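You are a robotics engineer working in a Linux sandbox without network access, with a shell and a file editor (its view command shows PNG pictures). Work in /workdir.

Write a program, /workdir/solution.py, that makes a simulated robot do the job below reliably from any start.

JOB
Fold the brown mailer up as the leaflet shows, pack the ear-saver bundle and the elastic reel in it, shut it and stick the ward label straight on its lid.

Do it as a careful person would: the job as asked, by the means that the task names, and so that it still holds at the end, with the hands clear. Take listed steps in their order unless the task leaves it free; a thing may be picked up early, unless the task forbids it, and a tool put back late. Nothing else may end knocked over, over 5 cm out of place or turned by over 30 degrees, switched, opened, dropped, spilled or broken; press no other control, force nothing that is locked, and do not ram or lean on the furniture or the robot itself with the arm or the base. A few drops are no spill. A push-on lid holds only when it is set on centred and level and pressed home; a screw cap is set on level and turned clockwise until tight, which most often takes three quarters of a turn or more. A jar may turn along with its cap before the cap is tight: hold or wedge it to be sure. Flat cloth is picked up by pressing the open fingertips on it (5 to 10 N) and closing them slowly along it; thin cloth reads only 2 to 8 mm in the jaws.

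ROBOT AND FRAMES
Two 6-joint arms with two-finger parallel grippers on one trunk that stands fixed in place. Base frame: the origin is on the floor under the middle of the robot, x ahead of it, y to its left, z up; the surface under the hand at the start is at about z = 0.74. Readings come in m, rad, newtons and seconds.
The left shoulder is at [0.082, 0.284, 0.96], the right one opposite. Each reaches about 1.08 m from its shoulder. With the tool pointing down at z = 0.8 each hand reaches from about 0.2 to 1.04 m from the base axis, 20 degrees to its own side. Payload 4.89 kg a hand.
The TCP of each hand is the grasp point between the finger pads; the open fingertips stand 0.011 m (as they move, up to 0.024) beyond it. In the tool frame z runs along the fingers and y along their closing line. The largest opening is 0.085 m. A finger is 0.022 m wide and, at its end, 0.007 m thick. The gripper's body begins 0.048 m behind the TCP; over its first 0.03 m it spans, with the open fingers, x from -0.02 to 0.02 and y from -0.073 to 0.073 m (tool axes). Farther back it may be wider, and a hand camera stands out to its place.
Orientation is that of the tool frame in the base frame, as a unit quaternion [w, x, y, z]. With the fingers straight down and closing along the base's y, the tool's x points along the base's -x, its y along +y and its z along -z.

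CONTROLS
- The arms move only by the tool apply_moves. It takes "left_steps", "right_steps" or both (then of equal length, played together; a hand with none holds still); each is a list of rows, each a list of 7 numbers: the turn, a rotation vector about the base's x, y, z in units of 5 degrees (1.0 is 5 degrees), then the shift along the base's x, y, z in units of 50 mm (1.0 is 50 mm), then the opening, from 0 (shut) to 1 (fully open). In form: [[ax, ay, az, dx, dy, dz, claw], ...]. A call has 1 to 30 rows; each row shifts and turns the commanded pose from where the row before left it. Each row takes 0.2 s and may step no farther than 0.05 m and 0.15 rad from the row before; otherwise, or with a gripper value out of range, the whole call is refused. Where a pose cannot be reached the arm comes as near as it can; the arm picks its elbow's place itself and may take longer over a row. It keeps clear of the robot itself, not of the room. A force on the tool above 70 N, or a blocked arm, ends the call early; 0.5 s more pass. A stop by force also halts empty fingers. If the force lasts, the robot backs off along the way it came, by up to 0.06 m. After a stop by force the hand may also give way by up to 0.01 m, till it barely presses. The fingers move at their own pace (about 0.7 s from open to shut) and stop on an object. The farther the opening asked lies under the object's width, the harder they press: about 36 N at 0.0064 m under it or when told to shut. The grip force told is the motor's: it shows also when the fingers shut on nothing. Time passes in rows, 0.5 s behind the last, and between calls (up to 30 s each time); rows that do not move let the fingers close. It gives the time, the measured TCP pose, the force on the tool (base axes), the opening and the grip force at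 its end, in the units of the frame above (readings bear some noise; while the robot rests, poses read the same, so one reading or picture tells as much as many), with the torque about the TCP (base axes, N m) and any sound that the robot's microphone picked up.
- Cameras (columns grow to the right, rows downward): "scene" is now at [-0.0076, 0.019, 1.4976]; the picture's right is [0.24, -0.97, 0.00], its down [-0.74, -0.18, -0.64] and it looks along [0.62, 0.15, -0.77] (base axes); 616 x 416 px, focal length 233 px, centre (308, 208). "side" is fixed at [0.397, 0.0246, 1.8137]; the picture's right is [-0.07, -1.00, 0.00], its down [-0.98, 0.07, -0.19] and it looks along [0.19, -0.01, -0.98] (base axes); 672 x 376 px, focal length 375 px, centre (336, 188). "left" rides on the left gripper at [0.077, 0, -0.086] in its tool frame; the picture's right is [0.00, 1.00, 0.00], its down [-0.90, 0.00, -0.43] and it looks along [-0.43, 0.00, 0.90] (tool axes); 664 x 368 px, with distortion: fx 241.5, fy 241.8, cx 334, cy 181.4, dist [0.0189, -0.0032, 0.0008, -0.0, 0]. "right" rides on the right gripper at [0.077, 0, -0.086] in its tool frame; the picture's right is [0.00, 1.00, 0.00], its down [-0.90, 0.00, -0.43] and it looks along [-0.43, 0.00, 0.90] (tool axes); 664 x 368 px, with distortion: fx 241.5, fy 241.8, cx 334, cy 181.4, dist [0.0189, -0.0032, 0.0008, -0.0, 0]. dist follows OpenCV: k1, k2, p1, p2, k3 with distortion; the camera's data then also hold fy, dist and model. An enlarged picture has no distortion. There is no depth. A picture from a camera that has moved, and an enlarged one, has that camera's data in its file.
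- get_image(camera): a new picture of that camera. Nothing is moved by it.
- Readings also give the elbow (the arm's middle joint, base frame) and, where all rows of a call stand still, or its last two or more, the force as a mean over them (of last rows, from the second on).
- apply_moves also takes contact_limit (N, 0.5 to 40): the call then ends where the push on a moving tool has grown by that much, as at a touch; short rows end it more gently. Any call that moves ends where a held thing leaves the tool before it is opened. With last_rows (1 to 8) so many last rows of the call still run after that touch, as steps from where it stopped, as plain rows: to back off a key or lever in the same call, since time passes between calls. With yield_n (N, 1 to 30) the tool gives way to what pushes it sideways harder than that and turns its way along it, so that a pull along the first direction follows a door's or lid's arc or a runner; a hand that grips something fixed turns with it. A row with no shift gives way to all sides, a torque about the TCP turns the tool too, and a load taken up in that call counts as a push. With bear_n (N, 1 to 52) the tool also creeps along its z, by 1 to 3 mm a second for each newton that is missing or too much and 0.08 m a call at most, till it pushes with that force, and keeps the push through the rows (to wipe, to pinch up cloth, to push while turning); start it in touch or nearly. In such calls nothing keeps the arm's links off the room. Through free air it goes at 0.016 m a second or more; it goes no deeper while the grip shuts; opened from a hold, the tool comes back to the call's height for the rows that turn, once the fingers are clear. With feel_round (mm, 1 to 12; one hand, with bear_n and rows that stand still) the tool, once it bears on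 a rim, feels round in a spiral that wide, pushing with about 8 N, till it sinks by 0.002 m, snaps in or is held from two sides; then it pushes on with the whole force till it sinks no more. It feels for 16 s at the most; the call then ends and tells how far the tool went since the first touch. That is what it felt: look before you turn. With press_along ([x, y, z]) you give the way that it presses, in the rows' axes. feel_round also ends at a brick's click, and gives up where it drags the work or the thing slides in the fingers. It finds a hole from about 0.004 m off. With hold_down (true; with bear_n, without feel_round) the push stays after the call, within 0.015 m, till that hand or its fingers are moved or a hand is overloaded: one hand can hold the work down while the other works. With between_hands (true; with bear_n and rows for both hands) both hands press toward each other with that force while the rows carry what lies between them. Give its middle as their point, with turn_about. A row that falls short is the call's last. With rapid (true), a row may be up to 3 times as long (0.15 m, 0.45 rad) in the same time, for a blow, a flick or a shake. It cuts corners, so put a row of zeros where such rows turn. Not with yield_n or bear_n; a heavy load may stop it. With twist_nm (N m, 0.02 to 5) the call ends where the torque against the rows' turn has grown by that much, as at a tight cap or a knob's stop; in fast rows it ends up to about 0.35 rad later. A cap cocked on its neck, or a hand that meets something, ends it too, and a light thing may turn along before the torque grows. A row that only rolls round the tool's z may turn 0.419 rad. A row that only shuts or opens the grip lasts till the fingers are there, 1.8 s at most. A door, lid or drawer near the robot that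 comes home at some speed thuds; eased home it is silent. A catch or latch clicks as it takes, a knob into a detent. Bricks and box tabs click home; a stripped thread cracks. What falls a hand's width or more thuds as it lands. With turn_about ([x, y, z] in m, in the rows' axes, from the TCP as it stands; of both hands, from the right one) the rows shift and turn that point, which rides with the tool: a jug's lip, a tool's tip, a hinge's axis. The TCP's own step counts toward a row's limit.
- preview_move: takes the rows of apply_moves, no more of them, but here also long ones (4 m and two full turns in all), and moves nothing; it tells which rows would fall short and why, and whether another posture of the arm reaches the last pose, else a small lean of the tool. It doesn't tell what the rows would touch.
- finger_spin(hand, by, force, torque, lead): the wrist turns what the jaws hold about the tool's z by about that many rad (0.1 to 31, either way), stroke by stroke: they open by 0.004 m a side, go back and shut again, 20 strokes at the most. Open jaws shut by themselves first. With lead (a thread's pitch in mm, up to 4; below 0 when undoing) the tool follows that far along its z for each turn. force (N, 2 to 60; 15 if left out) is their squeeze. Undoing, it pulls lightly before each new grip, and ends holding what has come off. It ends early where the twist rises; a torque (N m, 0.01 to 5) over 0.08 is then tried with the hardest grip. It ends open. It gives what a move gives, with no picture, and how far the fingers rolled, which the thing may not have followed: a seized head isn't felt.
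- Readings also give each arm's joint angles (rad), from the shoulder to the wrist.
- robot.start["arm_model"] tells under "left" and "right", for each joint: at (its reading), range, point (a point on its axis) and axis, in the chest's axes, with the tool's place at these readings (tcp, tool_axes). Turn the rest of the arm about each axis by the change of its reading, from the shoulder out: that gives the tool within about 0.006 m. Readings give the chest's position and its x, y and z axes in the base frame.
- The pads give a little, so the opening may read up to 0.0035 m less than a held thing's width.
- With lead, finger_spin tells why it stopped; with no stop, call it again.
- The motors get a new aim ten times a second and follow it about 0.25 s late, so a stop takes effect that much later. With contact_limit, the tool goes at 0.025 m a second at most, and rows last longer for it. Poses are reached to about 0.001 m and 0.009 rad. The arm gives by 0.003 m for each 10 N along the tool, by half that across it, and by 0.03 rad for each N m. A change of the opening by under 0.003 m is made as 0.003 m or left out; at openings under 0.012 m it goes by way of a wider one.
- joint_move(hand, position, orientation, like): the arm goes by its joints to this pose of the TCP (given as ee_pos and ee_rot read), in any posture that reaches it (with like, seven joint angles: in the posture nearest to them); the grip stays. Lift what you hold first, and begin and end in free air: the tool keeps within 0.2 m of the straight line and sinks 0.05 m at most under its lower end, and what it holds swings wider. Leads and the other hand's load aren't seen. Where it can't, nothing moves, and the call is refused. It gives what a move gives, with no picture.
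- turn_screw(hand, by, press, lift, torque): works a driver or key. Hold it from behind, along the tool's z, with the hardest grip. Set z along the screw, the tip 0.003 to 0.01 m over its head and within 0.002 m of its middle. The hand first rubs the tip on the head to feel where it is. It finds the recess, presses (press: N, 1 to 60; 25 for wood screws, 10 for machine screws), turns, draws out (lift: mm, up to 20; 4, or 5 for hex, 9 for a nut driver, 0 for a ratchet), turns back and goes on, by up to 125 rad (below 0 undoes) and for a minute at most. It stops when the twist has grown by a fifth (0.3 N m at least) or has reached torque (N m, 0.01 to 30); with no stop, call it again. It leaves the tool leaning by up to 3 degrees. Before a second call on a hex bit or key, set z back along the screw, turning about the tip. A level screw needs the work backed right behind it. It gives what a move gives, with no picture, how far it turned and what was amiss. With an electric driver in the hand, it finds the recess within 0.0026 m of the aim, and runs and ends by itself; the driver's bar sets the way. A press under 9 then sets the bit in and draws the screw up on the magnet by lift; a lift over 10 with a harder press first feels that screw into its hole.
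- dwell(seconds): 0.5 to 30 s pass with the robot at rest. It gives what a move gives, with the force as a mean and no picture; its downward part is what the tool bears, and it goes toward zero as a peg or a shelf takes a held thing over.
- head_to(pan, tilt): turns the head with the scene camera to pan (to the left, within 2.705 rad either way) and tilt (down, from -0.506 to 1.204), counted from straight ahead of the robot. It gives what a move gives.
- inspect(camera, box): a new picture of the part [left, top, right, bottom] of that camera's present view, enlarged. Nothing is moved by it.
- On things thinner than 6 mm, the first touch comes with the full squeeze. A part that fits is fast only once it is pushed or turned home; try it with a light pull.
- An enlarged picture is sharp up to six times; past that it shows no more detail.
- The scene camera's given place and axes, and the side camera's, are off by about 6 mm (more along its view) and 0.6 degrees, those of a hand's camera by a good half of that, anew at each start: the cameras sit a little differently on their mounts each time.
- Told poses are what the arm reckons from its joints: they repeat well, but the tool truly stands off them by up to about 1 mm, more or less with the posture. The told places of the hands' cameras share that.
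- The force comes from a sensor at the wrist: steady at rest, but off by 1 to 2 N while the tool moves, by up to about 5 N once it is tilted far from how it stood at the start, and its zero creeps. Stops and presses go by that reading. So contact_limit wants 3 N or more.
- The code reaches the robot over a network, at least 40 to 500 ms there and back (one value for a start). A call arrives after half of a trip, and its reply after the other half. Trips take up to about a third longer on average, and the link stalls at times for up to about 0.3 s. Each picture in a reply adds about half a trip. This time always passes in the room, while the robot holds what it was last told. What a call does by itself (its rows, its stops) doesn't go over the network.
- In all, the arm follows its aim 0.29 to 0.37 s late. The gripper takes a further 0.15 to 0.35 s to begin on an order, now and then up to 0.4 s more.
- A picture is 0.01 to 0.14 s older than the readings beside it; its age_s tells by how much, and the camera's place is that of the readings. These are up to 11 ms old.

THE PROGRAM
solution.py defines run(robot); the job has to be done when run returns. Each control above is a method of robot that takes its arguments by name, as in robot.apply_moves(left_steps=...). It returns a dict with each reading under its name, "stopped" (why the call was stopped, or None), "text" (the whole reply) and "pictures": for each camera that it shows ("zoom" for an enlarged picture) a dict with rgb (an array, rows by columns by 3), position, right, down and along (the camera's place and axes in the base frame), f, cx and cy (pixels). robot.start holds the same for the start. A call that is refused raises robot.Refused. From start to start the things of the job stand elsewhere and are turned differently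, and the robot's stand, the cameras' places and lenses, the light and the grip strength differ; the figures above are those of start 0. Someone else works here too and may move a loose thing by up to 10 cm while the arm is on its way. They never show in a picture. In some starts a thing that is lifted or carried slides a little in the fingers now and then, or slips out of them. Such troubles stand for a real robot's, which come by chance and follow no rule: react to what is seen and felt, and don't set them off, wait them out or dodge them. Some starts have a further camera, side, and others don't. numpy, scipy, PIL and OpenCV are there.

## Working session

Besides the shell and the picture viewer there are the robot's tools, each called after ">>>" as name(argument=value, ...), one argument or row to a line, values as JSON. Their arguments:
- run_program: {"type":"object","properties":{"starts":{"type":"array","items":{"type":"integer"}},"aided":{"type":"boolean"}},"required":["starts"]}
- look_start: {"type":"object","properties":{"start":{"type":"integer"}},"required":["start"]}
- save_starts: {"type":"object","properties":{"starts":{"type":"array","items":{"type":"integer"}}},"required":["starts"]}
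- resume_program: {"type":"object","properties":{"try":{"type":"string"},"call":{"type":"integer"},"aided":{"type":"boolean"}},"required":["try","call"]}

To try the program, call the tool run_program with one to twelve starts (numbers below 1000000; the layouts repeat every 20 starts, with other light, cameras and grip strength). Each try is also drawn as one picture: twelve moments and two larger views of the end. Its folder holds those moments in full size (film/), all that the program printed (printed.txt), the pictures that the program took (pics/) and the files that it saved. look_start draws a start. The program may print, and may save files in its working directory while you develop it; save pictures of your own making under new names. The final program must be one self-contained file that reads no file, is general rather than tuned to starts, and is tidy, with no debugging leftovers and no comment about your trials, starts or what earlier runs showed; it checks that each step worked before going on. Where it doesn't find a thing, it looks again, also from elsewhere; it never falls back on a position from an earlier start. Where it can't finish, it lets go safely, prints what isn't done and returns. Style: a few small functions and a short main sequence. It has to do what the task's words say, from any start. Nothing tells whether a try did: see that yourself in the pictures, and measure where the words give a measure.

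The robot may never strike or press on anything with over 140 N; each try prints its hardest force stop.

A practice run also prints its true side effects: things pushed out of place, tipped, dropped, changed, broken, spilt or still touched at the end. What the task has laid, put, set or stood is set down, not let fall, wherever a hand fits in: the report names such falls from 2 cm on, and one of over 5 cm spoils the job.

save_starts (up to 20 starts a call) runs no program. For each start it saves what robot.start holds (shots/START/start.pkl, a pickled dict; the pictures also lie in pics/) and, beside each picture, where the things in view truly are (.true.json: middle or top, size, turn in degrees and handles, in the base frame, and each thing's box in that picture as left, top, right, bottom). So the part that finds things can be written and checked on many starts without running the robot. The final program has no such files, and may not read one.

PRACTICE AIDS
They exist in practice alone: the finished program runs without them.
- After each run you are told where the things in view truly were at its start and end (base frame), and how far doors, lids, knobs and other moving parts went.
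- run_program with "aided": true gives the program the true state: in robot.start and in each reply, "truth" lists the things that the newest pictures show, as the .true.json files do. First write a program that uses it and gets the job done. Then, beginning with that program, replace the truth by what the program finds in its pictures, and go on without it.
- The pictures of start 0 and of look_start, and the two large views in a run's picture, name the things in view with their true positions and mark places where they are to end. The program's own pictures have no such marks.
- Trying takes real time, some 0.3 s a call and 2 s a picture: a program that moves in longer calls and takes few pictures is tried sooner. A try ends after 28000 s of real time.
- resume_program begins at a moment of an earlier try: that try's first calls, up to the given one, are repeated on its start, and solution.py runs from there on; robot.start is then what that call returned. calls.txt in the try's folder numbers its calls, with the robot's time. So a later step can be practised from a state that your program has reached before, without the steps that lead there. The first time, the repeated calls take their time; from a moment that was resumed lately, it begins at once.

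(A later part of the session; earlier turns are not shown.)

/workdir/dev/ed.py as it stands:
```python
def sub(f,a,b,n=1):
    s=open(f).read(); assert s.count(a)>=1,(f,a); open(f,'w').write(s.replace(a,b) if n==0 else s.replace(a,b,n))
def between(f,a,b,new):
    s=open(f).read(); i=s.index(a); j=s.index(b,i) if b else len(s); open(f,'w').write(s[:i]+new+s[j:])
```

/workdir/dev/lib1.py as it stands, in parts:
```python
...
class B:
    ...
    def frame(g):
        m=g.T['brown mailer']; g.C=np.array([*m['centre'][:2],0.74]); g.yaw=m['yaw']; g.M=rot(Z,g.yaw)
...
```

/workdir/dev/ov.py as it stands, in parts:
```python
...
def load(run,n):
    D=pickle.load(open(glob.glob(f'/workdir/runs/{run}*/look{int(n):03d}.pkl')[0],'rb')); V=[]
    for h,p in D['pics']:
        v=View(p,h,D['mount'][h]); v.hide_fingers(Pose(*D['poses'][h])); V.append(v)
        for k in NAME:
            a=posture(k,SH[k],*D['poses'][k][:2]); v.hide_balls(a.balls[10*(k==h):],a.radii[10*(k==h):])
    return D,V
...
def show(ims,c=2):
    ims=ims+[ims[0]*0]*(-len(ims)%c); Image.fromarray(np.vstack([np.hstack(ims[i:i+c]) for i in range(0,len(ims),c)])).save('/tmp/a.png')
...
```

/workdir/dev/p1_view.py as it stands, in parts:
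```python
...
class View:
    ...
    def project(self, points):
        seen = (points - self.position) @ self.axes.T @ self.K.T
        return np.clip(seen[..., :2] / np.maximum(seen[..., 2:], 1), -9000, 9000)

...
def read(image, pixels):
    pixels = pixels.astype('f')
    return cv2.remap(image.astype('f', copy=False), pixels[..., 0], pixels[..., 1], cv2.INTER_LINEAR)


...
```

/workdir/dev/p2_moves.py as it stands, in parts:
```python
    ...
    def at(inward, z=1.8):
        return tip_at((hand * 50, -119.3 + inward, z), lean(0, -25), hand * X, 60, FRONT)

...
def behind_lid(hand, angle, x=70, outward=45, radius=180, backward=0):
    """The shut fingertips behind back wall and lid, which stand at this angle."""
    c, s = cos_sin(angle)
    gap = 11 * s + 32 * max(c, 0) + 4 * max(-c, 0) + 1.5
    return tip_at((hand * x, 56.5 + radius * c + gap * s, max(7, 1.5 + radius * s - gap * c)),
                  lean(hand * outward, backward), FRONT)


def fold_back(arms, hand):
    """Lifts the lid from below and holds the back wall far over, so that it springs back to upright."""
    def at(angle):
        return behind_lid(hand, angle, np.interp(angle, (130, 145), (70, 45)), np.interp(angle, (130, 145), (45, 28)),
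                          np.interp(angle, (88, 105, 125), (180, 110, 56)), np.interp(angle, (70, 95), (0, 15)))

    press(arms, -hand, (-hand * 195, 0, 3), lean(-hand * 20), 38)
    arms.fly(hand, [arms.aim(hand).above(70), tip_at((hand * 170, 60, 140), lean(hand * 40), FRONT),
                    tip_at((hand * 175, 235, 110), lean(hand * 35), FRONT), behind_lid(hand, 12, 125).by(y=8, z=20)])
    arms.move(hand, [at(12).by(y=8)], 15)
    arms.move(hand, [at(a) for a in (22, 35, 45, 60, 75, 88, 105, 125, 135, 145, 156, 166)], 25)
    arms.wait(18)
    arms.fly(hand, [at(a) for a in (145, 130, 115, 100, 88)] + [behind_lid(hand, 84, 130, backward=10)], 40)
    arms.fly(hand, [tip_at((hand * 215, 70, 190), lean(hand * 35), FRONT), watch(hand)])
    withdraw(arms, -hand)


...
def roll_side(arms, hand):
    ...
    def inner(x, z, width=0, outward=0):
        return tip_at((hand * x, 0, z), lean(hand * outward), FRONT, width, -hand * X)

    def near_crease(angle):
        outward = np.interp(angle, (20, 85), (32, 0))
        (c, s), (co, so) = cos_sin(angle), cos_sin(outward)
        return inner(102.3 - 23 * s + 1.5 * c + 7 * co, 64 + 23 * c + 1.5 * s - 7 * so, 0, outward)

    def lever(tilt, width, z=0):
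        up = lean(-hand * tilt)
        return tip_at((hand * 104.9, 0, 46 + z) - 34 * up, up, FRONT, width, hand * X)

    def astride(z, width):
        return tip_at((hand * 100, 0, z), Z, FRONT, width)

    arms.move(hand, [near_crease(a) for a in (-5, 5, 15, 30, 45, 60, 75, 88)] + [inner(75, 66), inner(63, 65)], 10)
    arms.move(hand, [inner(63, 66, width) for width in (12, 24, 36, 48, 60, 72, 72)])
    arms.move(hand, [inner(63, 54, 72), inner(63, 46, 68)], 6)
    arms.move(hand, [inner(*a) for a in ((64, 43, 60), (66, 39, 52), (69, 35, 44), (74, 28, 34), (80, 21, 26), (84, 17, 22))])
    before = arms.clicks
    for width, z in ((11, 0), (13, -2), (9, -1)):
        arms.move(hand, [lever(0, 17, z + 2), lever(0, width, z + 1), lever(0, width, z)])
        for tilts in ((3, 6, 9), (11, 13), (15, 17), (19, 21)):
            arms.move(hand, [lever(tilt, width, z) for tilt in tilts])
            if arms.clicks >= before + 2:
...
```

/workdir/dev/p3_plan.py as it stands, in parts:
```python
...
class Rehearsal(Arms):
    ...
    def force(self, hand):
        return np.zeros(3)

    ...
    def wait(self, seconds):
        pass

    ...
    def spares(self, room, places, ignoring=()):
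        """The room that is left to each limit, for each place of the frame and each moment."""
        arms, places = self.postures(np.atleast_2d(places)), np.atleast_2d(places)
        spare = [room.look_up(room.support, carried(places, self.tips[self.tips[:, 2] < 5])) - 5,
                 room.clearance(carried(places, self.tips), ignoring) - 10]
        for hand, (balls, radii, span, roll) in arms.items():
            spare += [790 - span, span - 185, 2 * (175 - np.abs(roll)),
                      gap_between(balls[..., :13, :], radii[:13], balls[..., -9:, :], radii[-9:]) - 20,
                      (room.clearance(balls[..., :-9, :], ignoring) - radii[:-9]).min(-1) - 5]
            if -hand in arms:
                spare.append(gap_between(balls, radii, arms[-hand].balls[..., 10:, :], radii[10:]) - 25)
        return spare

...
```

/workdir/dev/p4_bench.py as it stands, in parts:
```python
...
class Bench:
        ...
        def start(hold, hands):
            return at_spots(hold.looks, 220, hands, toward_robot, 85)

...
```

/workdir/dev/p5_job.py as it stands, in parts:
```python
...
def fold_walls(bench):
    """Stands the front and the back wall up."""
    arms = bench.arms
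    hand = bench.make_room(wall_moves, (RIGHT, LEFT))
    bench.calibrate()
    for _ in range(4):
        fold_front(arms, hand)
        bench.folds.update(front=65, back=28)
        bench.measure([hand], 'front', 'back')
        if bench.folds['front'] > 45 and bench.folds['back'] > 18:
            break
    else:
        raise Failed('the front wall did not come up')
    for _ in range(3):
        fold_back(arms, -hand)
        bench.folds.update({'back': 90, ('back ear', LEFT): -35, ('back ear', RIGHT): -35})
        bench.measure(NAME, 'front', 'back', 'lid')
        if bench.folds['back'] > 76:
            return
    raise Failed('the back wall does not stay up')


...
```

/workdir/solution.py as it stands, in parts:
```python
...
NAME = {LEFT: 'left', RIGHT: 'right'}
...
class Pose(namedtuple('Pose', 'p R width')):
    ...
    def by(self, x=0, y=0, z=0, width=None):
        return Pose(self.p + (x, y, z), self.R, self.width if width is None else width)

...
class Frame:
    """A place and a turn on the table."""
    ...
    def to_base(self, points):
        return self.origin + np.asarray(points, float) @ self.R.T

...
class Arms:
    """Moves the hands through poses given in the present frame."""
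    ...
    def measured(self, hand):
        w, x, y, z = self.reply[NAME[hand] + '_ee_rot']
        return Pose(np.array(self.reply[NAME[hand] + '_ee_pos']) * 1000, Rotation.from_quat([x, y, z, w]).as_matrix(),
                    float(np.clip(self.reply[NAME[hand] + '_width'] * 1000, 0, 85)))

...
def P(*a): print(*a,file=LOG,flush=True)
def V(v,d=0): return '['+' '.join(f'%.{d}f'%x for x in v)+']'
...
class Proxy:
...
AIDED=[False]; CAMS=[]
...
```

```bash
cd /workdir; python - <<'E'
import pickle,glob,numpy as np
f=sorted(glob.glob('shots/*/start.pkl'))[0]; s=pickle.load(open(f,'rb'))
print(np.degrees(s['arm_model']['right']['range']).round())
E
cat dev/t6.py | head -40
```

```text
[[-170.  170.]
 [ -95.  112.]
 [   0.    0.]
 [   2.  164.]
 [ -66.  273.]
 [-170.  170.]
 [-175.  175.]]
import os,sys; os.makedirs('/tmp/x_start0',exist_ok=True); os.chdir('/tmp/x_start0')
for f in('p0_base','p1_view','p2_moves','p3_plan','p4_bench','p5_job'): exec(open(f'/workdir/dev/{f}.py').read())
import pickle,time,glob
sys.path.insert(0,'/workdir/dev'); import truth as TR
src=open('/workdir/dev/t2.py').read(); exec(src[src.index('from PIL'):src.index('def world')])
class Fake(Rehearsal):
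    def __init__(s): s.shoulder=SH; s.frame=Frame(0,0,0); s.clicks=0; s.moments=[]; s.aims={h:s.frame.pose_to_base(tip_at((500,-h*270+MID,300),Z,-X,85)) for h in NAME}
    def measured(s,h): return s.aims[h]._replace(width=s.aims[h].width+8)
def VV(p): return '(%.0f,%.0f,%.0f)'%(p[0],p[1],wrap(p[2]))
TERMS=['sup','tip']+[h+t for h in 'LR' for t in('far','near','roll','self','room','arm')]
_o=open('/workdir/dev/ov.py').read(); exec(_o[_o.index('def load'):_o.index('def paint')].replace('def load','def load2'))
def survey_views(d): return load('044_start'+d)[0] if '_' not in d else load2(d,3)[1]+load2(d,6)[1]
for d in sys.argv[1:]:
    V=survey_views(d); MID=(V[0].position+V[1].position)[1]/2; b=Bench(Fake()); it=iter([V[:2],V[2:]]); b.look=lambda *h:next(it); t0=time.time()
    b.survey(); out=[d,VV(b.arms.frame.place)]; b.look=lambda *h:None; shapes=[]
    def find(n,v,around,r):
        b.room.put(n,standing(THINGS[n].solids,b.places[n])); out.append(n[0]+VV(b.places[n])) if r==400 else 0; return True
    b.find=find; last=[b.arms.frame.place]
    def meas(*a):
        pass
        last[0]=b.arms.frame.place
    b.measure=meas
    _tr=b.travel
    def tr(goals,height,then=lambda a:None,ignoring=()):
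        st={h:b.arms.aim(h) for h in NAME}; n=len(b.arms.moments); _tr(goals,height,then,ignoring); ms=b.arms.moments[n:]
        def replay(a):
            a.play({h:[a.frame.pose_to_base(m[h]) for m in ms] for h in NAME}); then(a)
        sp=Rehearsal(SH,st,replay,b.arms.frame).spares(b.room,b.arms.frame.place,ignoring)
        bad=','.join(t+'%.0f'%s.min() for t,s in zip(TERMS,sp) if s.size and s.min()<0)
        if bad: out.append('T<'+bad+'>')
    b.travel=tr
    _dr=drag if 'DR' not in globals() else DR; DR=_dr
    def drag(a,hold,side,tr_,goal):
        if a is b.arms:
            sp=b.rehearse({},lambda x:_dr(x,hold,side,tr_,goal)).spares(b.room,a.frame.place)
            out.append('NABC'[HOLDS.index(hold)]+'+-'[side[0]<0]+','.join(t+'%.0f'%s.min() for t,s in zip(TERMS,sp) if s.size and s.min()<0))
        _dr(a,hold,side,tr_,goal)
    def rep(mv,o,c):
        b.watch(); r=Rehearsal(SH,{h:watch(h) for h in NAME},lambda a:mv(a,o)); sp=r.spares(b.room,b.arms.frame.place)
        out.append(VV(b.arms.frame.place)+str(o).replace(' ','')+' '+','.join(t+'%.0f'%s.min() for t,s in zip(TERMS,sp) if s.size and s.min()<15)+' |')
```

```bash
cd /workdir/runs; for d in 05[0-9]_* 04[5-9]_*; do [ -f $d/log.txt ] && grep -q "roll_side" $d/log.txt && echo $d $(awk '/fold_ears/{e=substr($1,2)} /heard.*click/{if(e&&!done)printf "c%d@%d ", gsub(/click/,""), substr($1,2)-e} /STOP/{if(e)printf "S@%d ", substr($1,2)-e} /roll_side/{printf "end@%d | ", substr($1,2)-e; e=0} /FAIL.*click/{printf "FAIL"}' $d/log.txt); done; cat /workdir/dev/x6.py | head -50
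```

```text
050_start42 S@9 end@18 | FAIL
050_start47 c2@10 end@15 | S@8 c2@13 end@18 |
050_start55 c2@10 end@15 | c2@10 end@15 |
053_start61 c2@10 end@16 | c2@10 end@16 |
053_start62 c2@13 end@19 | c2@11 end@17 |
053_start63 c2@11 end@17 | c2@11 end@17 |
053_start64 c2@11 end@17 | S@8 S@16 end@33 | FAIL
053_start65 c2@11 end@17 | c2@10 end@16 |
053_start68 c2@11 end@17 | S@10 c2@12 end@18 |
053_start71 c2@11 end@17 | c2@11 end@17 |
053_start72 c2@11 end@17 | S@8 S@10 S@23 end@34 | FAIL
056_start72 end@47 |
057_start226 c2@11 end@17 | S@9 end@32 | FAIL
057_start229 c2@10 end@16 | c2@13 end@19 |
057_start230 S@8 S@9 c2@12 end@18 | c2@10 end@16 |
057_start232 c2@13 end@19 | c2@10 end@16 |
057_start236 c2@11 end@17 | S@8 c2@11 end@17 |
057_start238 c2@10 end@16 | c2@11 end@17 |
057_start239 c2@12 end@18 | c2@11 end@17 |
058_start226 end@43 |
045_start46 end@17 | FAIL
046_start46 c2@9 end@14 | c2@10 end@15 |
046_start50 c2@9 end@14 | c2@10 end@15 |
046_start54 S@9 c2@9 end@15 | c2@10 end@15 |

def run(robot):
    px=Proxy(robot); arms=Arms(px); AIDED[0]=True; CAMS[:]=['side']; hand=RIGHT
    arms.frame=Frame(*pickle.load(open('/workdir/runs/057_start226/look144.pkl','rb'))['frame'])
    def inner(x, z, width=0, outward=0): return tip_at((hand * x, 0, z), lean(hand * outward), FRONT, width, -hand * X)
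    def lever(tilt, width, z=0):
        up = lean(-hand * tilt)
        return tip_at((hand * 104.9, 0, 46 + z) - 34 * up, up, FRONT, width, hand * X)
    def see(tag):
        px.get_image(camera='right'); px.get_image(camera='left')
        P(tag,' '.join(f"{k2}={TR[k]['now']:.0f}" for k in sorted(SEEN) for k2 in [''.join(x[0] for x in k.split())] if k2 in('row','rwt','riw','rbe','rfe')),'w%.1f'%arms.measured(hand).width,'g%.0f'%arms.reply['right_grasp_force'],V(arms.force(hand)),terr('mailer',arms.frame.place,arms.frame))
    arms.aims[hand]=arms.aims[hand]._replace(width=0); arms.aims[-hand]=arms.aims[-hand]._replace(width=0)
    mv=arms.move; n=[0]
    def move(h,poses,*a,**k):
        n[0]+=1
        if n[0]==1:
            for part in (poses[:3],poses[3:5],poses[5:8],poses[8:]): mv(h,part,*a,**k); see('arc')
        else: mv(h,poses,*a,**k); see(n[0])
    arms.move=move
    roll_side(arms,hand)
```

```bash
cd /workdir/runs; for d in 058* 059* 060*; do echo $d; cut -c1-120 $d/log.txt | head -32; done
```

```text
058_start226
arc rbe=90 rfe=90 riw=5 row=90 rwt=8 w0.0 g23 [1 -0 0] err[-1.1 -1.8 0.1]
arc rbe=90 rfe=90 riw=11 row=90 rwt=32 w0.0 g23 [4 1 2] err[-1.1 -1.8 0.1]
arc rbe=90 rfe=90 riw=9 row=90 rwt=78 w0.0 g23 [0 -0 4] err[-1.1 -1.8 0.1]
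arc rbe=90 rfe=90 riw=8 row=90 rwt=83 w0.0 g23 [-0 -1 3] err[-1.1 -1.8 0.1]
2 rbe=89 rfe=89 riw=8 row=81 rwt=90 w72.5 g0 [-1 -0 2] err[-1.1 -1.8 0.1]
3 rbe=89 rfe=89 riw=49 row=83 rwt=73 w68.6 g1 [-1 -1 5] err[-1.1 -1.8 0.1]
4 rbe=90 rfe=90 riw=67 row=90 rwt=95 w21.8 g15 [-1 -4 25] err[-1.1 -1.8 0.1]
5 rbe=89 rfe=89 riw=82 row=89 rwt=84 w19.1 g42 [-11 -4 37] err[-1.1 -1.8 0.1]
  #25 heard: click, click
6 rbe=90 rfe=90 riw=97 row=90 rwt=83 w14.8 g15 [-6 -0 17] err[-1.1 -1.8 0.1]
7 rbe=90 rfe=90 riw=96 row=90 rwt=83 w21.8 g2 [2 -1 0] err[-1.1 -1.8 0.1]
8 rbe=90 rfe=90 riw=96 row=90 rwt=83 w30.0 g0 [-1 -0 1] err[-1.1 -1.8 0.1]
9 rbe=90 rfe=90 riw=96 row=90 rwt=83 w0.0 g33 [-1 0 0] err[-1.1 -1.8 0.1]
10 rbe=90 rfe=90 riw=86 row=90 rwt=95 w0.0 g33 [-3 -3 20] err[-1.1 -1.8 0.1]
11 rbe=90 rfe=90 riw=86 row=90 rwt=94 w30.0 g0 [-2 -0 0] err[-1.1 -1.8 0.1]
 #43 roll_side riw=86 err[-1.1 -1.8 0.1]
059_start226
stopped in row 3 (right hand): the held thing left the tool; the commanded pose is now the measured one
[0.9 0.6 0.3] [-0 -0 1] [-99.6 1.2 24.5]
start rbe=90 rfe=90 riw=109 row=90 rwt=70 w14.4 g0 [-2 0 1] err[-1.1 -1.8 0.1]
w11 rbe=90 rfe=90 riw=109 row=90 rwt=70 w11.3 g0 [-1 -0 1] err[-1.1 -1.8 0.1]
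9 rbe=90 rfe=90 riw=111 row=90 rwt=69 w14.4 g18 [-4 -1 3] err[-1.1 -1.8 0.1]
13 rbe=90 rfe=90 riw=110 row=90 rwt=70 w16.0 g26 [-5 -1 7] err[-2.0 -1.6 0.1]
17 rbe=90 rfe=90 riw=108 row=90 rwt=72 w18.7 g36 [-8 -1 9] err[-2.2 -2.6 0.1]
21 rbe=90 rfe=90 riw=107 row=90 rwt=73 w21.8 g37 [-9 -1 9] err[-3.0 -1.5 0.1]
back rbe=89 rfe=89 riw=103 row=89 rwt=62 w21.8 g0 [-1 1 1] err[-1.1 -1.8 0.1]
9 rbe=90 rfe=90 riw=110 row=90 rwt=70 w14.8 g8 [-3 -1 2] err[-1.1 -1.8 0.1]
13 rbe=90 rfe=90 riw=110 row=90 rwt=70 w17.5 g21 [-4 -1 5] err[-1.1 -1.8 0.1]
17 rbe=90 rfe=90 riw=110 row=90 rwt=70 w20.3 g38 [-5 -3 9] err[-1.1 -1.8 0.1]
21 rbe=90 rfe=90 riw=109 row=90 rwt=71 w22.6 g37 [-8 -1 10] err[-2.2 -2.6 0.1]
back rbe=89 rfe=90 riw=105 row=89 rwt=61 w21.8 g1 [-1 0 0] err[-1.1 -1.8 0.1]
060_start226
w17 rbe=90 rfe=90 riw=106 row=90 rwt=68 w17.5 g1 [-1 0 0] err[-0.3 -10.0 5.1] tilt4
w11 rbe=90 rfe=90 riw=111 row=90 rwt=69 w11.3 g13 [-1 2 3] err[-0.5 -11.0 5.1] tilt4
(13, 0, -4) rbe=90 rfe=90 riw=110 row=90 rwt=69 w13.3 g2 [-1 -0 2] err[-1.1 -15.0 8.1]
(13, 0, -7) rbe=90 rfe=90 riw=110 row=90 rwt=69 w13.7 g2 [-0 0 3] err[-1.1 -15.0 8.1]
(11, 0, -7) rbe=90 rfe=90 riw=111 row=90 rwt=69 w12.5 g5 [-0 0 1] err[-0.1 -15.1 8.1]
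(11, 0, 0) rbe=90 rfe=90 riw=111 row=90 rwt=69 w12.1 g5 [-0 -0 -1] err[-0.8 -13.0 7.1] tilt2
(9, 0, 0) rbe=90 rfe=90 riw=110 row=90 rwt=70 w11.3 g13 [-2 1 -1] err[-1.6 -11.8 6.1] tilt2
(9, 0, -7) rbe=90 rfe=90 riw=110 row=90 rwt=70 w11.3 g10 [-1 2 4] err[-1.8 -12.8 6.1] tilt1
```

```bash
cd /workdir/dev; python - <<'E'
from ed import *
sub('p2_moves.py',"""75, 88)] + [inner(75, 66), inner(63, 65)], 10)
""","""75, 88)] + [inner(82, 63), inner(80, 54)], 10)
    arms.wait(3)
    arms.move(hand, [inner(78, 64), inner(63, 65)], 10)
""")
sub('p2_moves.py',"""behind_lid(hand, 12, 125).by(y=8, z=20)])
    arms.move(hand, [at(12).by(y=8)], 15)""","""behind_lid(hand, 12, 125).by(y=8, z=20)])
    arms.move(hand, [behind_lid(hand, 12, 108).by(y=8), at(12).by(y=8)], 15)""")
sub('p5_job.py',"bench.folds['back'] > 18","bench.folds['back'] > 6")
sub('p3_plan.py',"2 * (175 - np.abs(roll))","4 * (168 - np.abs(roll))")
E
cat > x9.py <<'E'

def run(robot):
    px=Proxy(robot); arms=Arms(px); AIDED[0]=True; CAMS[:]=['side']; hand=XH
    arms.frame=Frame(*pickle.load(open(XF,'rb'))['frame']); arms.frame=Frame(*arms.frame.to_base((XO,0,0))[:2],arms.frame.yaw)
    c=NAME[hand][0]
    def see(tag):
        px.get_image(camera=NAME[hand])
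        P(tag,' '.join(f"{k2[1:]}={TR[k]['now']:.0f}" for k in sorted(SEEN) for k2 in [''.join(x[0] for x in k.split())] if k2 in(c+'ow',c+'wt',c+'iw')),'w%.1f'%arms.measured(hand).width,'g%.0f'%arms.reply[NAME[hand]+'_grasp_force'],V(arms.force(hand)))
    arms.aims[hand]=arms.aims[hand]._replace(width=0); arms.aims[-hand]=arms.aims[-hand]._replace(width=0)
    mv=arms.move; n=[0]
    def move(h,poses,*a,**k):
        n[0]+=1; mv(h,poses,*a,**k); see(n[0])
    arms.move=move
    globals().get('XRUN',roll_side)(arms,hand)
E
cat > mkx <<'E'
#!/bin/bash
# mkx <lookfile> <hand> <offset> [extra file]
cd /workdir/dev; ./mkd; cat x9.py $4 >> ../solution.py; echo "XF='/workdir/runs/$1'; XH=$2; XO=$3" >> ../solution.py; python -m py_compile ../solution.py
E
chmod +x mkx; ./mkx 057_start226/look144.pkl 1 0; cut -c1-100 ../runs/053_start64/log.txt | tail -12;  cut -c1-100 ../runs/053_start72/log.txt | tail -12
```

```text
#95 meas [630 1 278] q0.76 err[-0.1 -0.3 -0.3] [68 90] 
#100 meas [631 -1 278] q0.84 err[-1.0 -0.2 -0.2] [89] rbe=-35
 #108 fold_ears bw=86 lbe=78 lfe=79 err[-1.8 0.9 0.8]
  #119 heard: click, click
 #125 roll_side liw=96 lwt=84 err[-6.8 1.6 -0.2]
#131 meas [631 -0 278] q0.65 err[-1.9 1.1 -0.2] [88] liw=96 lwt=84
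 #139 fold_ears liw=96 lwt=84 rbe=80 err[-0.9 1.0 -0.2]
  #147 STOP in row 6 (right hand): the held thing left the tool; the commanded 
  #155 STOP in row 3 (right hand): the held thing left the tool; the commanded 
 #172 roll_side liw=96 lwt=84 riw=72 row=54 rwt=40 err[-1.9 1.1 -0.2]
#172 FAIL Failed('the right side wall did not click home') @ fold_sides 
 #173 end liw=96 lwt=84 riw=72 row=54 rwt=40 err[-1.9 1.1 -0.2]
#108 meas [520 -229 271] q0.80 err[-0.6 -1.6 -0.3] [90] rbe=-35
 #116 fold_ears bw=86 lbe=82 lfe=82 err[-0.6 -1.6 -0.3]
  #127 heard: click, click
 #133 roll_side liw=86 err[-0.6 -0.6 -0.3]
#139 meas [520 -230 271] q0.83 err[-0.1 -1.3 -0.1] [89] 
 #147 fold_ears rbe=80 err[-0.1 -1.3 -0.1]
  #155 STOP in row 6 (right hand): the held thing left the tool; the commanded 
  #157 STOP in row 3 (right hand): the held thing left the tool; the commanded 
  #170 STOP in row 3 (right hand): the held thing left the tool; the commanded 
 #181 roll_side riw=74 row=54 rwt=38 err[-0.1 -1.3 -0.1]
#181 FAIL Failed('the right side wall did not click home') @ fold_sides 
 #182 end riw=74 row=54 rwt=38 err[-0.1 -1.3 -0.1]
```

>>> resume_program(
  try="057_start226",
  call=156,
  aided=true,
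)

```text
start 226: the program ran to its end; ended at 429 s after 58 calls; force stops 0; side effects: sp mailer right inner is still touched; sp mailer left side is still touched; sp mailer left inner is still touched; picture: runs/062_start226/film.png
truly, at the start (base frame, m): brown mailer middle [0.487, -0.344, 0.741], turned -83.0 degrees; ear-saver bundle middle [0.702, -0.015, 0.749], turned -1.0 degrees; brown mailer inside top [0.491, -0.343, 0.743], turned -83.0 degrees; elastic reel middle [0.577, -0.093, 0.749], turned 73.0 degrees; ward label middle [0.564, -0.657, 0.815], turned -111.0 degrees; brown mailer right front ear middle [0.416, -0.478, 0.741], turned to -0.0 degrees (shut 90.0, open 0.0); brown mailer right outer wall middle [0.503, -0.478, 0.741], turned to -0.0 degrees (shut 90.0, open 0.0); brown mailer right wall top middle [0.508, -0.512, 0.741], turned to 0.0 degrees (shut 90.0, open 0.0); brown mailer left inner wall middle [0.463, -0.141, 0.741], turned to 0.0 degrees (shut 90.0, open 0.0); brown mailer right inner wall middle [0.512, -0.546, 0.741], turned to 0.0 degrees (shut 90.0, open 0.0); brown mailer front wall middle [0.4, -0.354, 0.741], turned to 0.0 degrees (shut 90.0, open 0.0); brown mailer left wall top middle [0.467, -0.175, 0.741], turned to 0.0 degrees (shut 90.0, open 0.0); brown mailer right back ear middle [0.588, -0.457, 0.741], turned to 0.0 degrees (shut 90.0, open 0.0); brown mailer left outer wall middle [0.471, -0.21, 0.741], turned to -0.0 degrees (shut 90.0, open 0.0); brown mailer left back ear middle [0.558, -0.209, 0.741], turned to 0.0 degrees (shut 90.0, open 0.0); brown mailer back wall middle [0.575, -0.333, 0.741], turned to -0.0 degrees (shut 90.0, open 0.0)
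truly, at the end (base frame, m): brown mailer middle [0.428, -0.288, 0.741], turned -81.0 degrees; ear-saver bundle middle [0.702, -0.015, 0.749], turned -1.0 degrees; brown mailer inside top [0.432, -0.287, 0.743], turned -81.0 degrees; elastic reel middle [0.585, -0.094, 0.749], turned 73.0 degrees; ward label middle [0.564, -0.657, 0.815], turned -111.0 degrees; brown mailer left wall top middle [0.412, -0.189, 0.805], turned to 89.9 degrees (shut 90.0, open 0.0); brown mailer left inner wall middle [0.413, -0.192, 0.774], turned to 90.5 degrees (shut 90.0, open 0.0); brown mailer left outer wall middle [0.412, -0.186, 0.773], turned to 89.7 degrees (shut 90.0, open 0.0); brown mailer right inner wall middle [0.446, -0.396, 0.807], turned to 71.6 degrees (shut 90.0, open 0.0); brown mailer left front ear middle [0.381, -0.194, 0.772], turned to 89.5 degrees (shut 90.0, open 0.0); brown mailer left back ear middle [0.444, -0.184, 0.772], turned to 89.5 degrees (shut 90.0, open 0.0); brown mailer right wall top middle [0.451, -0.426, 0.796], turned to 39.6 degrees (shut 90.0, open 0.0); brown mailer right lid wing middle [0.504, -0.392, 0.86], turned to 0.5 degrees (shut 90.0, open 0.0); brown mailer right front ear middle [0.413, -0.393, 0.772], turned to 86.6 degrees (shut 90.0, open 0.0); brown mailer right back ear middle [0.476, -0.383, 0.772], turned to 86.2 degrees (shut 90.0, open 0.0); brown mailer right outer wall middle [0.448, -0.408, 0.767], turned to 54.0 degrees (shut 90.0, open 0.0)
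truly, parts that move: brown mailer right front ear turns from 90 (shut) to 0 (open) degrees: -0 at the start, -0 to 90 on the way, 86.6 at the end; brown mailer right outer wall turns from 90 (shut) to 0 (open) degrees: -0 at the start, -0 to 90.4 on the way, 54 at the end; brown mailer right wall top turns from 90 (shut) to 0 (open) degrees: 0 at the start, 0 to 100 on the way, 39.6 at the end; brown mailer left inner wall turns from 90 (shut) to 0 (open) degrees: 0 at the start, 0 to 90.5 on the way, 90.5 at the end; brown mailer right inner wall turns from 90 (shut) to 0 (open) degrees: 0 at the start, 0 to 111 on the way, 71.6 at the end; brown mailer front wall turns from 90 (shut) to 0 (open) degrees: 0 at the start, 0 to 0 on the way, 0 at the end; brown mailer left wall top turns from 90 (shut) to 0 (open) degrees: 0 at the start, 0 to 90.2 on the way, 89.9 at the end; brown mailer right back ear turns from 90 (shut) to 0 (open) degrees: 0 at the start, 0 to 90 on the way, 86.2 at the end
```

```bash
cd /workdir/runs; cut -c1-100 $(ls -d 0* | tail -1)/log.txt
```

```text
1 iw=16 ow=90 wt=100 w0.0 g24 [-0 -1 9]
2 iw=8 ow=90 wt=84 w0.0 g24 [-0 -0 1]
3 iw=13 ow=72 wt=93 w72.5 g1 [-3 0 3]
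4 iw=86 ow=77 wt=36 w69.0 g5 [-4 -0 11]
  #10 STOP in row 6 (right hand): the held thing left the tool; the commanded 
  #11 STOP in row 1 (right hand): the held thing left the tool; the commanded 
5 iw=101 ow=89 wt=66 w20.7 g2 [1 -0 3]
6 iw=109 ow=90 wt=69 w11.3 g2 [0 -0 3]
7 iw=110 ow=90 wt=70 w14.4 g15 [-4 -0 4]
8 iw=110 ow=90 wt=70 w16.4 g27 [-6 -0 6]
9 iw=108 ow=90 wt=72 w18.7 g39 [-7 -1 8]
10 iw=107 ow=90 wt=73 w21.5 g37 [-10 -1 10]
11 iw=104 ow=89 wt=61 w22.2 g1 [0 -0 0]
12 iw=108 ow=90 wt=69 w12.5 g1 [-0 -0 3]
13 iw=111 ow=90 wt=69 w14.4 g8 [-2 -0 2]
14 iw=110 ow=90 wt=70 w17.2 g23 [-4 1 5]
15 iw=110 ow=90 wt=70 w19.9 g38 [-4 -1 9]
16 iw=108 ow=90 wt=72 w23.0 g37 [-7 -1 10]
17 iw=104 ow=89 wt=61 w22.6 g1 [-1 -0 1]
18 iw=111 ow=90 wt=69 w9.7 g0 [-2 0 1]
19 iw=111 ow=90 wt=69 w13.7 g21 [-6 -0 6]
20 iw=109 ow=90 wt=71 w16.0 g39 [-8 -0 8]
21 iw=107 ow=90 wt=73 w18.3 g38 [-9 -0 8]
22 iw=106 ow=90 wt=74 w22.2 g37 [-11 -2 10]
23 iw=104 ow=89 wt=61 w22.2 g1 [-1 0 1]
24 iw=68 ow=57 wt=38 w30.0 g0 [-1 -0 1]
25 iw=70 ow=52 wt=40 w0.0 g31 [-1 -0 0]
26 iw=81 ow=50 wt=39 w0.0 g32 [-3 -6 29]
27 iw=72 ow=54 wt=40 w30.0 g0 [-1 -0 1]
 #58 roll_side riw=72 row=54 rwt=40 err[-0.9 -0.8 0.1]
```

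```bash
cd /workdir/dev; python - <<'E'
from ed import *
between('p2_moves.py',"    arms.move(hand, [near_crease(a)","    before = arms.clicks\n    for width","""    arms.move(hand, [near_crease(a) for a in (-5, 5, 15, 30, 45, 60, 75, 88)] + [inner(75, 66), inner(66, 65, 0, -8)], 10)
    arms.move(hand, [inner(66, 66, width, -8) for width in (12, 24, 36, 48, 60, 66)] + [inner(66, 65, 66, 16)])
    arms.move(hand, [inner(66, 64, width, 16) for width in (58, 50, 42, 42)] + [inner(65, 54, 42, 8), inner(65, 46, 41)], 6)
    arms.move(hand, [inner(x, z, 106 - x) for x, z in ((66, 42), (68, 38), (71, 33), (75, 27), (80, 21), (84, 17))])
""")
E
./mkx 057_start226/look144.pkl 1 0
```

```text
(no output)
```

>>> resume_program(
  try="057_start226",
  call=156,
  aided=true,
)

```text
start 226: the program ran to its end; ended at 393 s after 23 calls; force stops 0; side effects: sp mailer left side is still touched; sp mailer left inner is still touched; picture: runs/063_start226/film.png
truly, at the start (base frame, m): brown mailer middle [0.487, -0.344, 0.741], turned -83.0 degrees; ear-saver bundle middle [0.702, -0.015, 0.749], turned -1.0 degrees; brown mailer inside top [0.491, -0.343, 0.743], turned -83.0 degrees; elastic reel middle [0.577, -0.093, 0.749], turned 73.0 degrees; ward label middle [0.564, -0.657, 0.815], turned -111.0 degrees; brown mailer right front ear middle [0.416, -0.478, 0.741], turned to -0.0 degrees (shut 90.0, open 0.0); brown mailer right outer wall middle [0.503, -0.478, 0.741], turned to -0.0 degrees (shut 90.0, open 0.0); brown mailer right wall top middle [0.508, -0.512, 0.741], turned to 0.0 degrees (shut 90.0, open 0.0); brown mailer left inner wall middle [0.463, -0.141, 0.741], turned to 0.0 degrees (shut 90.0, open 0.0); brown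 mailer right inner wall middle [0.512, -0.546, 0.741], turned to 0.0 degrees (shut 90.0, open 0.0); brown mailer front wall middle [0.4, -0.354, 0.741], turned to 0.0 degrees (shut 90.0, open 0.0); brown mailer left wall top middle [0.467, -0.175, 0.741], turned to 0.0 degrees (shut 90.0, open 0.0); brown mailer right back ear middle [0.588, -0.457, 0.741], turned to 0.0 degrees (shut 90.0, open 0.0); brown mailer left outer wall middle [0.471, -0.21, 0.741], turned to -0.0 degrees (shut 90.0, open 0.0); brown mailer left back ear middle [0.558, -0.209, 0.741], turned to 0.0 degrees (shut 90.0, open 0.0); brown mailer back wall middle [0.575, -0.333, 0.741], turned to -0.0 degrees (shut 90.0, open 0.0)
truly, at the end (base frame, m): brown mailer middle [0.429, -0.288, 0.741], turned -81.0 degrees; ear-saver bundle middle [0.702, -0.015, 0.749], turned -1.0 degrees; brown mailer inside top [0.433, -0.288, 0.743], turned -81.0 degrees; elastic reel middle [0.585, -0.094, 0.749], turned 73.0 degrees; ward label middle [0.564, -0.657, 0.815], turned -111.0 degrees; brown mailer left wall top middle [0.413, -0.189, 0.804], turned to 90.3 degrees (shut 90.0, open 0.0); brown mailer left inner wall middle [0.414, -0.193, 0.773], turned to 90.2 degrees (shut 90.0, open 0.0); brown mailer left outer wall middle [0.412, -0.186, 0.773], turned to 89.8 degrees (shut 90.0, open 0.0); brown mailer right wall top middle [0.445, -0.387, 0.804], turned to 94.9 degrees (shut 90.0, open 0.0); brown mailer left front ear middle [0.382, -0.194, 0.772], turned to 89.5 degrees (shut 90.0, open 0.0); brown mailer left back ear middle [0.444, -0.184, 0.772], turned to 89.5 degrees (shut 90.0, open 0.0); brown mailer right lid wing middle [0.504, -0.393, 0.86], turned to 0.5 degrees (shut 90.0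, open 0.0); brown mailer right outer wall middle [0.445, -0.39, 0.773], turned to 89.6 degrees (shut 90.0, open 0.0); brown mailer right inner wall middle [0.444, -0.384, 0.773], turned to 85.5 degrees (shut 90.0, open 0.0); brown mailer right front ear middle [0.413, -0.392, 0.772], turned to 89.5 degrees (shut 90.0, open 0.0); brown mailer right back ear middle [0.476, -0.382, 0.772], turned to 89.5 degrees (shut 90.0, open 0.0)
truly, parts that move: brown mailer right front ear turns from 90 (shut) to 0 (open) degrees: -0 at the start, -0 to 90 on the way, 89.5 at the end; brown mailer right outer wall turns from 90 (shut) to 0 (open) degrees: -0 at the start, -0 to 90.4 on the way, 89.6 at the end; brown mailer right wall top turns from 90 (shut) to 0 (open) degrees: 0 at the start, 0 to 99.6 on the way, 94.9 at the end; brown mailer left inner wall turns from 90 (shut) to 0 (open) degrees: 0 at the start, 0 to 90.3 on the way, 90.2 at the end; brown mailer right inner wall turns from 90 (shut) to 0 (open) degrees: 0 at the start, 0 to 100 on the way, 85.5 at the end; brown mailer front wall turns from 90 (shut) to 0 (open) degrees: 0 at the start, 0 to 0 on the way, 0 at the end; brown mailer left wall top turns from 90 (shut) to 0 (open) degrees: 0 at the start, 0 to 90.3 on the way, 90.3 at the end; brown mailer right back ear turns from 90 (shut) to 0 (open) degrees: 0 at the start, 0 to 90 on the way, 89.5 at the end
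```

```bash
cd /workdir/runs; cut -c1-100 $(ls -d 0* | tail -1)/log.txt | head -16
```

```text
1 iw=8 ow=90 wt=84 w0.0 g23 [0 0 3]
2 iw=8 ow=82 wt=90 w65.9 g0 [-2 -1 2]
3 iw=17 ow=90 wt=100 w42.1 g0 [-0 -0 4]
4 iw=60 ow=90 wt=99 w24.2 g10 [-5 -0 18]
5 iw=80 ow=89 wt=86 w19.9 g36 [-14 -4 33]
  #11 heard: click, click
6 iw=100 ow=90 wt=80 w14.8 g18 [-4 -2 17]
7 iw=98 ow=90 wt=81 w22.2 g2 [3 0 1]
8 iw=98 ow=90 wt=81 w30.4 g0 [-1 0 0]
9 iw=98 ow=90 wt=81 w0.0 g34 [-1 -0 1]
10 iw=86 ow=90 wt=95 w0.0 g33 [-5 -6 21]
11 iw=86 ow=90 wt=95 w30.0 g0 [-2 0 0]
 #23 roll_side riw=86 err[-1.1 -1.8 0.1]
```

```bash
cd /workdir/runs/057_start230; sed -n '/== 2/,$p' log.txt | cut -c1-150; cd /workdir/dev; cat t11.py; sed -n 1,30p ov.py | cut -c1-220
```

```text
== 2 call 156 t=331 wall=1000
#156 room [604 -131 283] (-1, (1, 1), -1) 
#158 find bundle [-317 -166 -259]err[-0.3 -0.0 -0.4]
#160 find bundle [-317 -164 -258]err[-0.2 1.3 -0.0]
  #164 STOP in row 6 (left hand): the held thing left the tool; the commanded p
  #164 heard: thud
#168 inbox bundle NOT SEEN
#175 find bundle NOT SEEN
#175 find bundle NOT SEEN
#175 find bundle [-345 -158 -272]err[-6.9 0.3 -0.1] tilt90
#178 meas [604 -131 283] q0.89 err[-0.1 -0.1 0.5]  
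#180 find bundle NOT SEEN
#182 find bundle NOT SEEN
#188 find bundle NOT SEEN
#188 find bundle NOT SEEN
#188 find bundle [-346 -158 -271]err[-7.6 -0.1 0.1] tilt90
#190 find bundle NOT SEEN
#192 find bundle NOT SEEN
#198 find bundle NOT SEEN
#198 find bundle NOT SEEN
#198 find bundle [-339 -158 -278]err[-0.9 0.0 -6.8] tilt90
#200 find bundle NOT SEEN
#202 find bundle NOT SEEN
#208 find bundle NOT SEEN
#208 find bundle NOT SEEN
#208 find bundle [-345 -158 -272]err[-7.3 0.4 -0.1] tilt90
#210 find bundle NOT SEEN
#212 find bundle NOT SEEN
#218 find bundle NOT SEEN
#218 find bundle NOT SEEN
#218 find bundle [-346 -158 -272]err[-7.7 0.9 -0.2] tilt90
#220 find bundle NOT SEEN
#222 find bundle NOT SEEN
#228 find bundle NOT SEEN
#228 find bundle NOT SEEN
#228 find bundle [-346 -158 -272]err[-7.4 0.6 -0.1] tilt90
#230 find bundle NOT SEEN
#232 find bundle NOT SEEN
#238 find bundle NOT SEEN
#238 find bundle NOT SEEN
#238 find bundle [-346 -158 -272]err[-7.4 0.2 -0.3] tilt90
#238 FAIL Failed('the bundle could not be picked up') @ pack pack_item pick 
 #239 end  err[-0.1 -0.1 0.5]
exec(open('/workdir/dev/off.py').read())
import os
for d in sys.argv[1:]:
    run=os.path.basename(d)
    try: D,V=load(run,3); D2,V2=load(run,6)
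    except Exception: continue
    V+=V2; T={**D['truth'],**D2['truth']}; m=T['brown mailer']; place=np.array([m['centre'][0]*1e3,m['centre'][1]*1e3,m['yaw']]); b=Bench.__new__(Bench); p0=locate(V,BLANK,level_grid(place,400,5,TABLE)); p1=b.fit_mounts(V,p0); E='blank%.0f>%.0f'%(np.linalg.norm((p0-place)[:2]),np.linalg.norm((p1-place)[:2])); room=Room(V,standing(BLANK.solids,place)); out=[]
    for n,tn in (('bundle','ear-saver bundle'),('reel','elastic reel'),('feeder','label feeder')):
        t=THINGS[n]; g=level_grid(place,700,3,TABLE+t.level); al=(room.look_up(room.support,g)>0)&np.any([np.linalg.norm(g-s,axis=-1)<1100 for s in SH.values()],axis=0)
        c=np.array((T.get(tn) or T['ward label'])['centre'][:2])*1e3; tr,fa=[(0,0,0)],[(0,0,0)]
        for cc,*guess in search(V,t.colour,t.marks,g,t.yaws,al):
            pl,ag=fit(V,t.colour,lambda n:standing(t.solids,n),guess,(12,12,25),(10,8,6,4,3)); e=np.linalg.norm(pl[:2]-c); (tr if e<(25 if tn in T else 70) else fa).append((cc+ag,cc,e))
        out.append('%s %.2f(%.2f)/%.2f@%.0f'%(n[0],max(tr)[0],max(tr)[1],max(fa)[0],max(fa)[2]))
    print(run[9:],E,*out,flush=True)
"""overlay: python ov.py run_start:look[:k=v,...] ...  (draws model with the truth or given folds)"""
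for f in('p0_base','p1_view','p2_moves','p3_plan'): exec(open(f'/workdir/dev/{f}.py').read())
import pickle,sys,glob
from PIL import Image
SH={h:np.array([60,-420*h,960.]) for h in NAME}
def load(run,n):
    D=pickle.load(open(glob.glob(f'/workdir/runs/{run}*/look{int(n):03d}.pkl')[0],'rb')); V=[]
    for h,p in D['pics']:
        v=View(p,h,D['mount'][h]); v.hide_fingers(Pose(*D['poses'][h])); V.append(v)
        for k in NAME:
            a=posture(k,SH[k],*D['poses'][k][:2]); v.hide_balls(a.balls[10*(k==h):],a.radii[10*(k==h):])
    return D,V
def paint(v,solids,S=1):
    im=(np.clip(v.rgb*(0.6+0.4*v.clear[...,None]),0,1.15)*220).astype('u1'); im=cv2.resize(im,None,fx=S,fy=S,interpolation=cv2.INTER_CUBIC)
    for s in solids: cv2.polylines(im,[(((v.project(s[len(s)//2:])+.5)*S-.5)*8).round().astype('i')],True,(0,255,0),1,shift=3)
    return im
def show(ims,c=2):
    ims=ims+[ims[0]*0]*(-len(ims)%c); Image.fromarray(np.vstack([np.hstack(ims[i:i+c]) for i in range(0,len(ims),c)])).save('/tmp/a.png')
if __name__=='__main__':
    ims=[]
    for a in sys.argv[1:]:
        run,n,*r=a.split(':',2); D,V=load(run,n); folds={**D['folds'],**(eval(r[0]) if r else {})}
        ims+=[paint(v,standing(mailer(folds),D['frame'])) for v in V]
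    show(ims)
```

```bash
cd /workdir/dev; cat > t14.py <<'E'
exec(open('off.py').read())
ims=[]
for n in (160,180,182):
    D,V=load('057_start230',n); v=V[0]; t=D['truth']['ear-saver bundle']; c=v.project(np.array(t['centre'])*1e3).astype(int)
    R=170 if n==160 else 85
    r,g,b=np.moveaxis(v.rgb,2,0); m=np.maximum(g,b)
    ch=np.clip(((m-r)/(r+m+0.1)-0.05)/0.19,0,1)
    cr=lambda im:cv2.resize(cv2.getRectSubPix(im,(2*R,2*R),(float(c[0]),float(c[1]))),(300,300),interpolation=cv2.INTER_CUBIC)
    ims+=[cr((np.clip(v.rgb,0,1.1)*230).astype('u1')),cr(np.dstack([v.blue*255,ch*255,ch*0]).astype('u1'))]
    k=(ch>0.5)&(np.hypot(*(np.mgrid[:368,:664][::-1]-c[:,None,None]))<R*0.6)
    np.set_printoptions(precision=2); print(np.percentile((b/g)[k],[5,25,50,75,95]), v.rgb[k&(b<g)].mean(0), v.rgb[k&(b>1.1*g)].mean(0))
show(ims,6)
E
python t14.py
```

```text
[1.31 1.68 1.91 2.1  2.15] [0.09 0.2  0.18] [0.17 0.36 0.65]
[0.86 0.97 1.24 1.39 1.55] [0.14 0.46 0.43] [0.13 0.39 0.54]
[0.91 0.98 1.21 1.37 1.42] [0.2  0.49 0.46] [0.15 0.4  0.53]/workdir/dev/t14.py:11: RuntimeWarning: invalid value encountered in divide
  np.set_printoptions(precision=2); print(np.percentile((b/g)[k],[5,25,50,75,95]), v.rgb[k&(b<g)].mean(0), v.rgb[k&(b>1.1*g)].mean(0))
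/workdir/dev/t14.py:11: RuntimeWarning: divide by zero encountered in divide
  np.set_printoptions(precision=2); print(np.percentile((b/g)[k],[5,25,50,75,95]), v.rgb[k&(b<g)].mean(0), v.rgb[k&(b>1.1*g)].mean(0))
```

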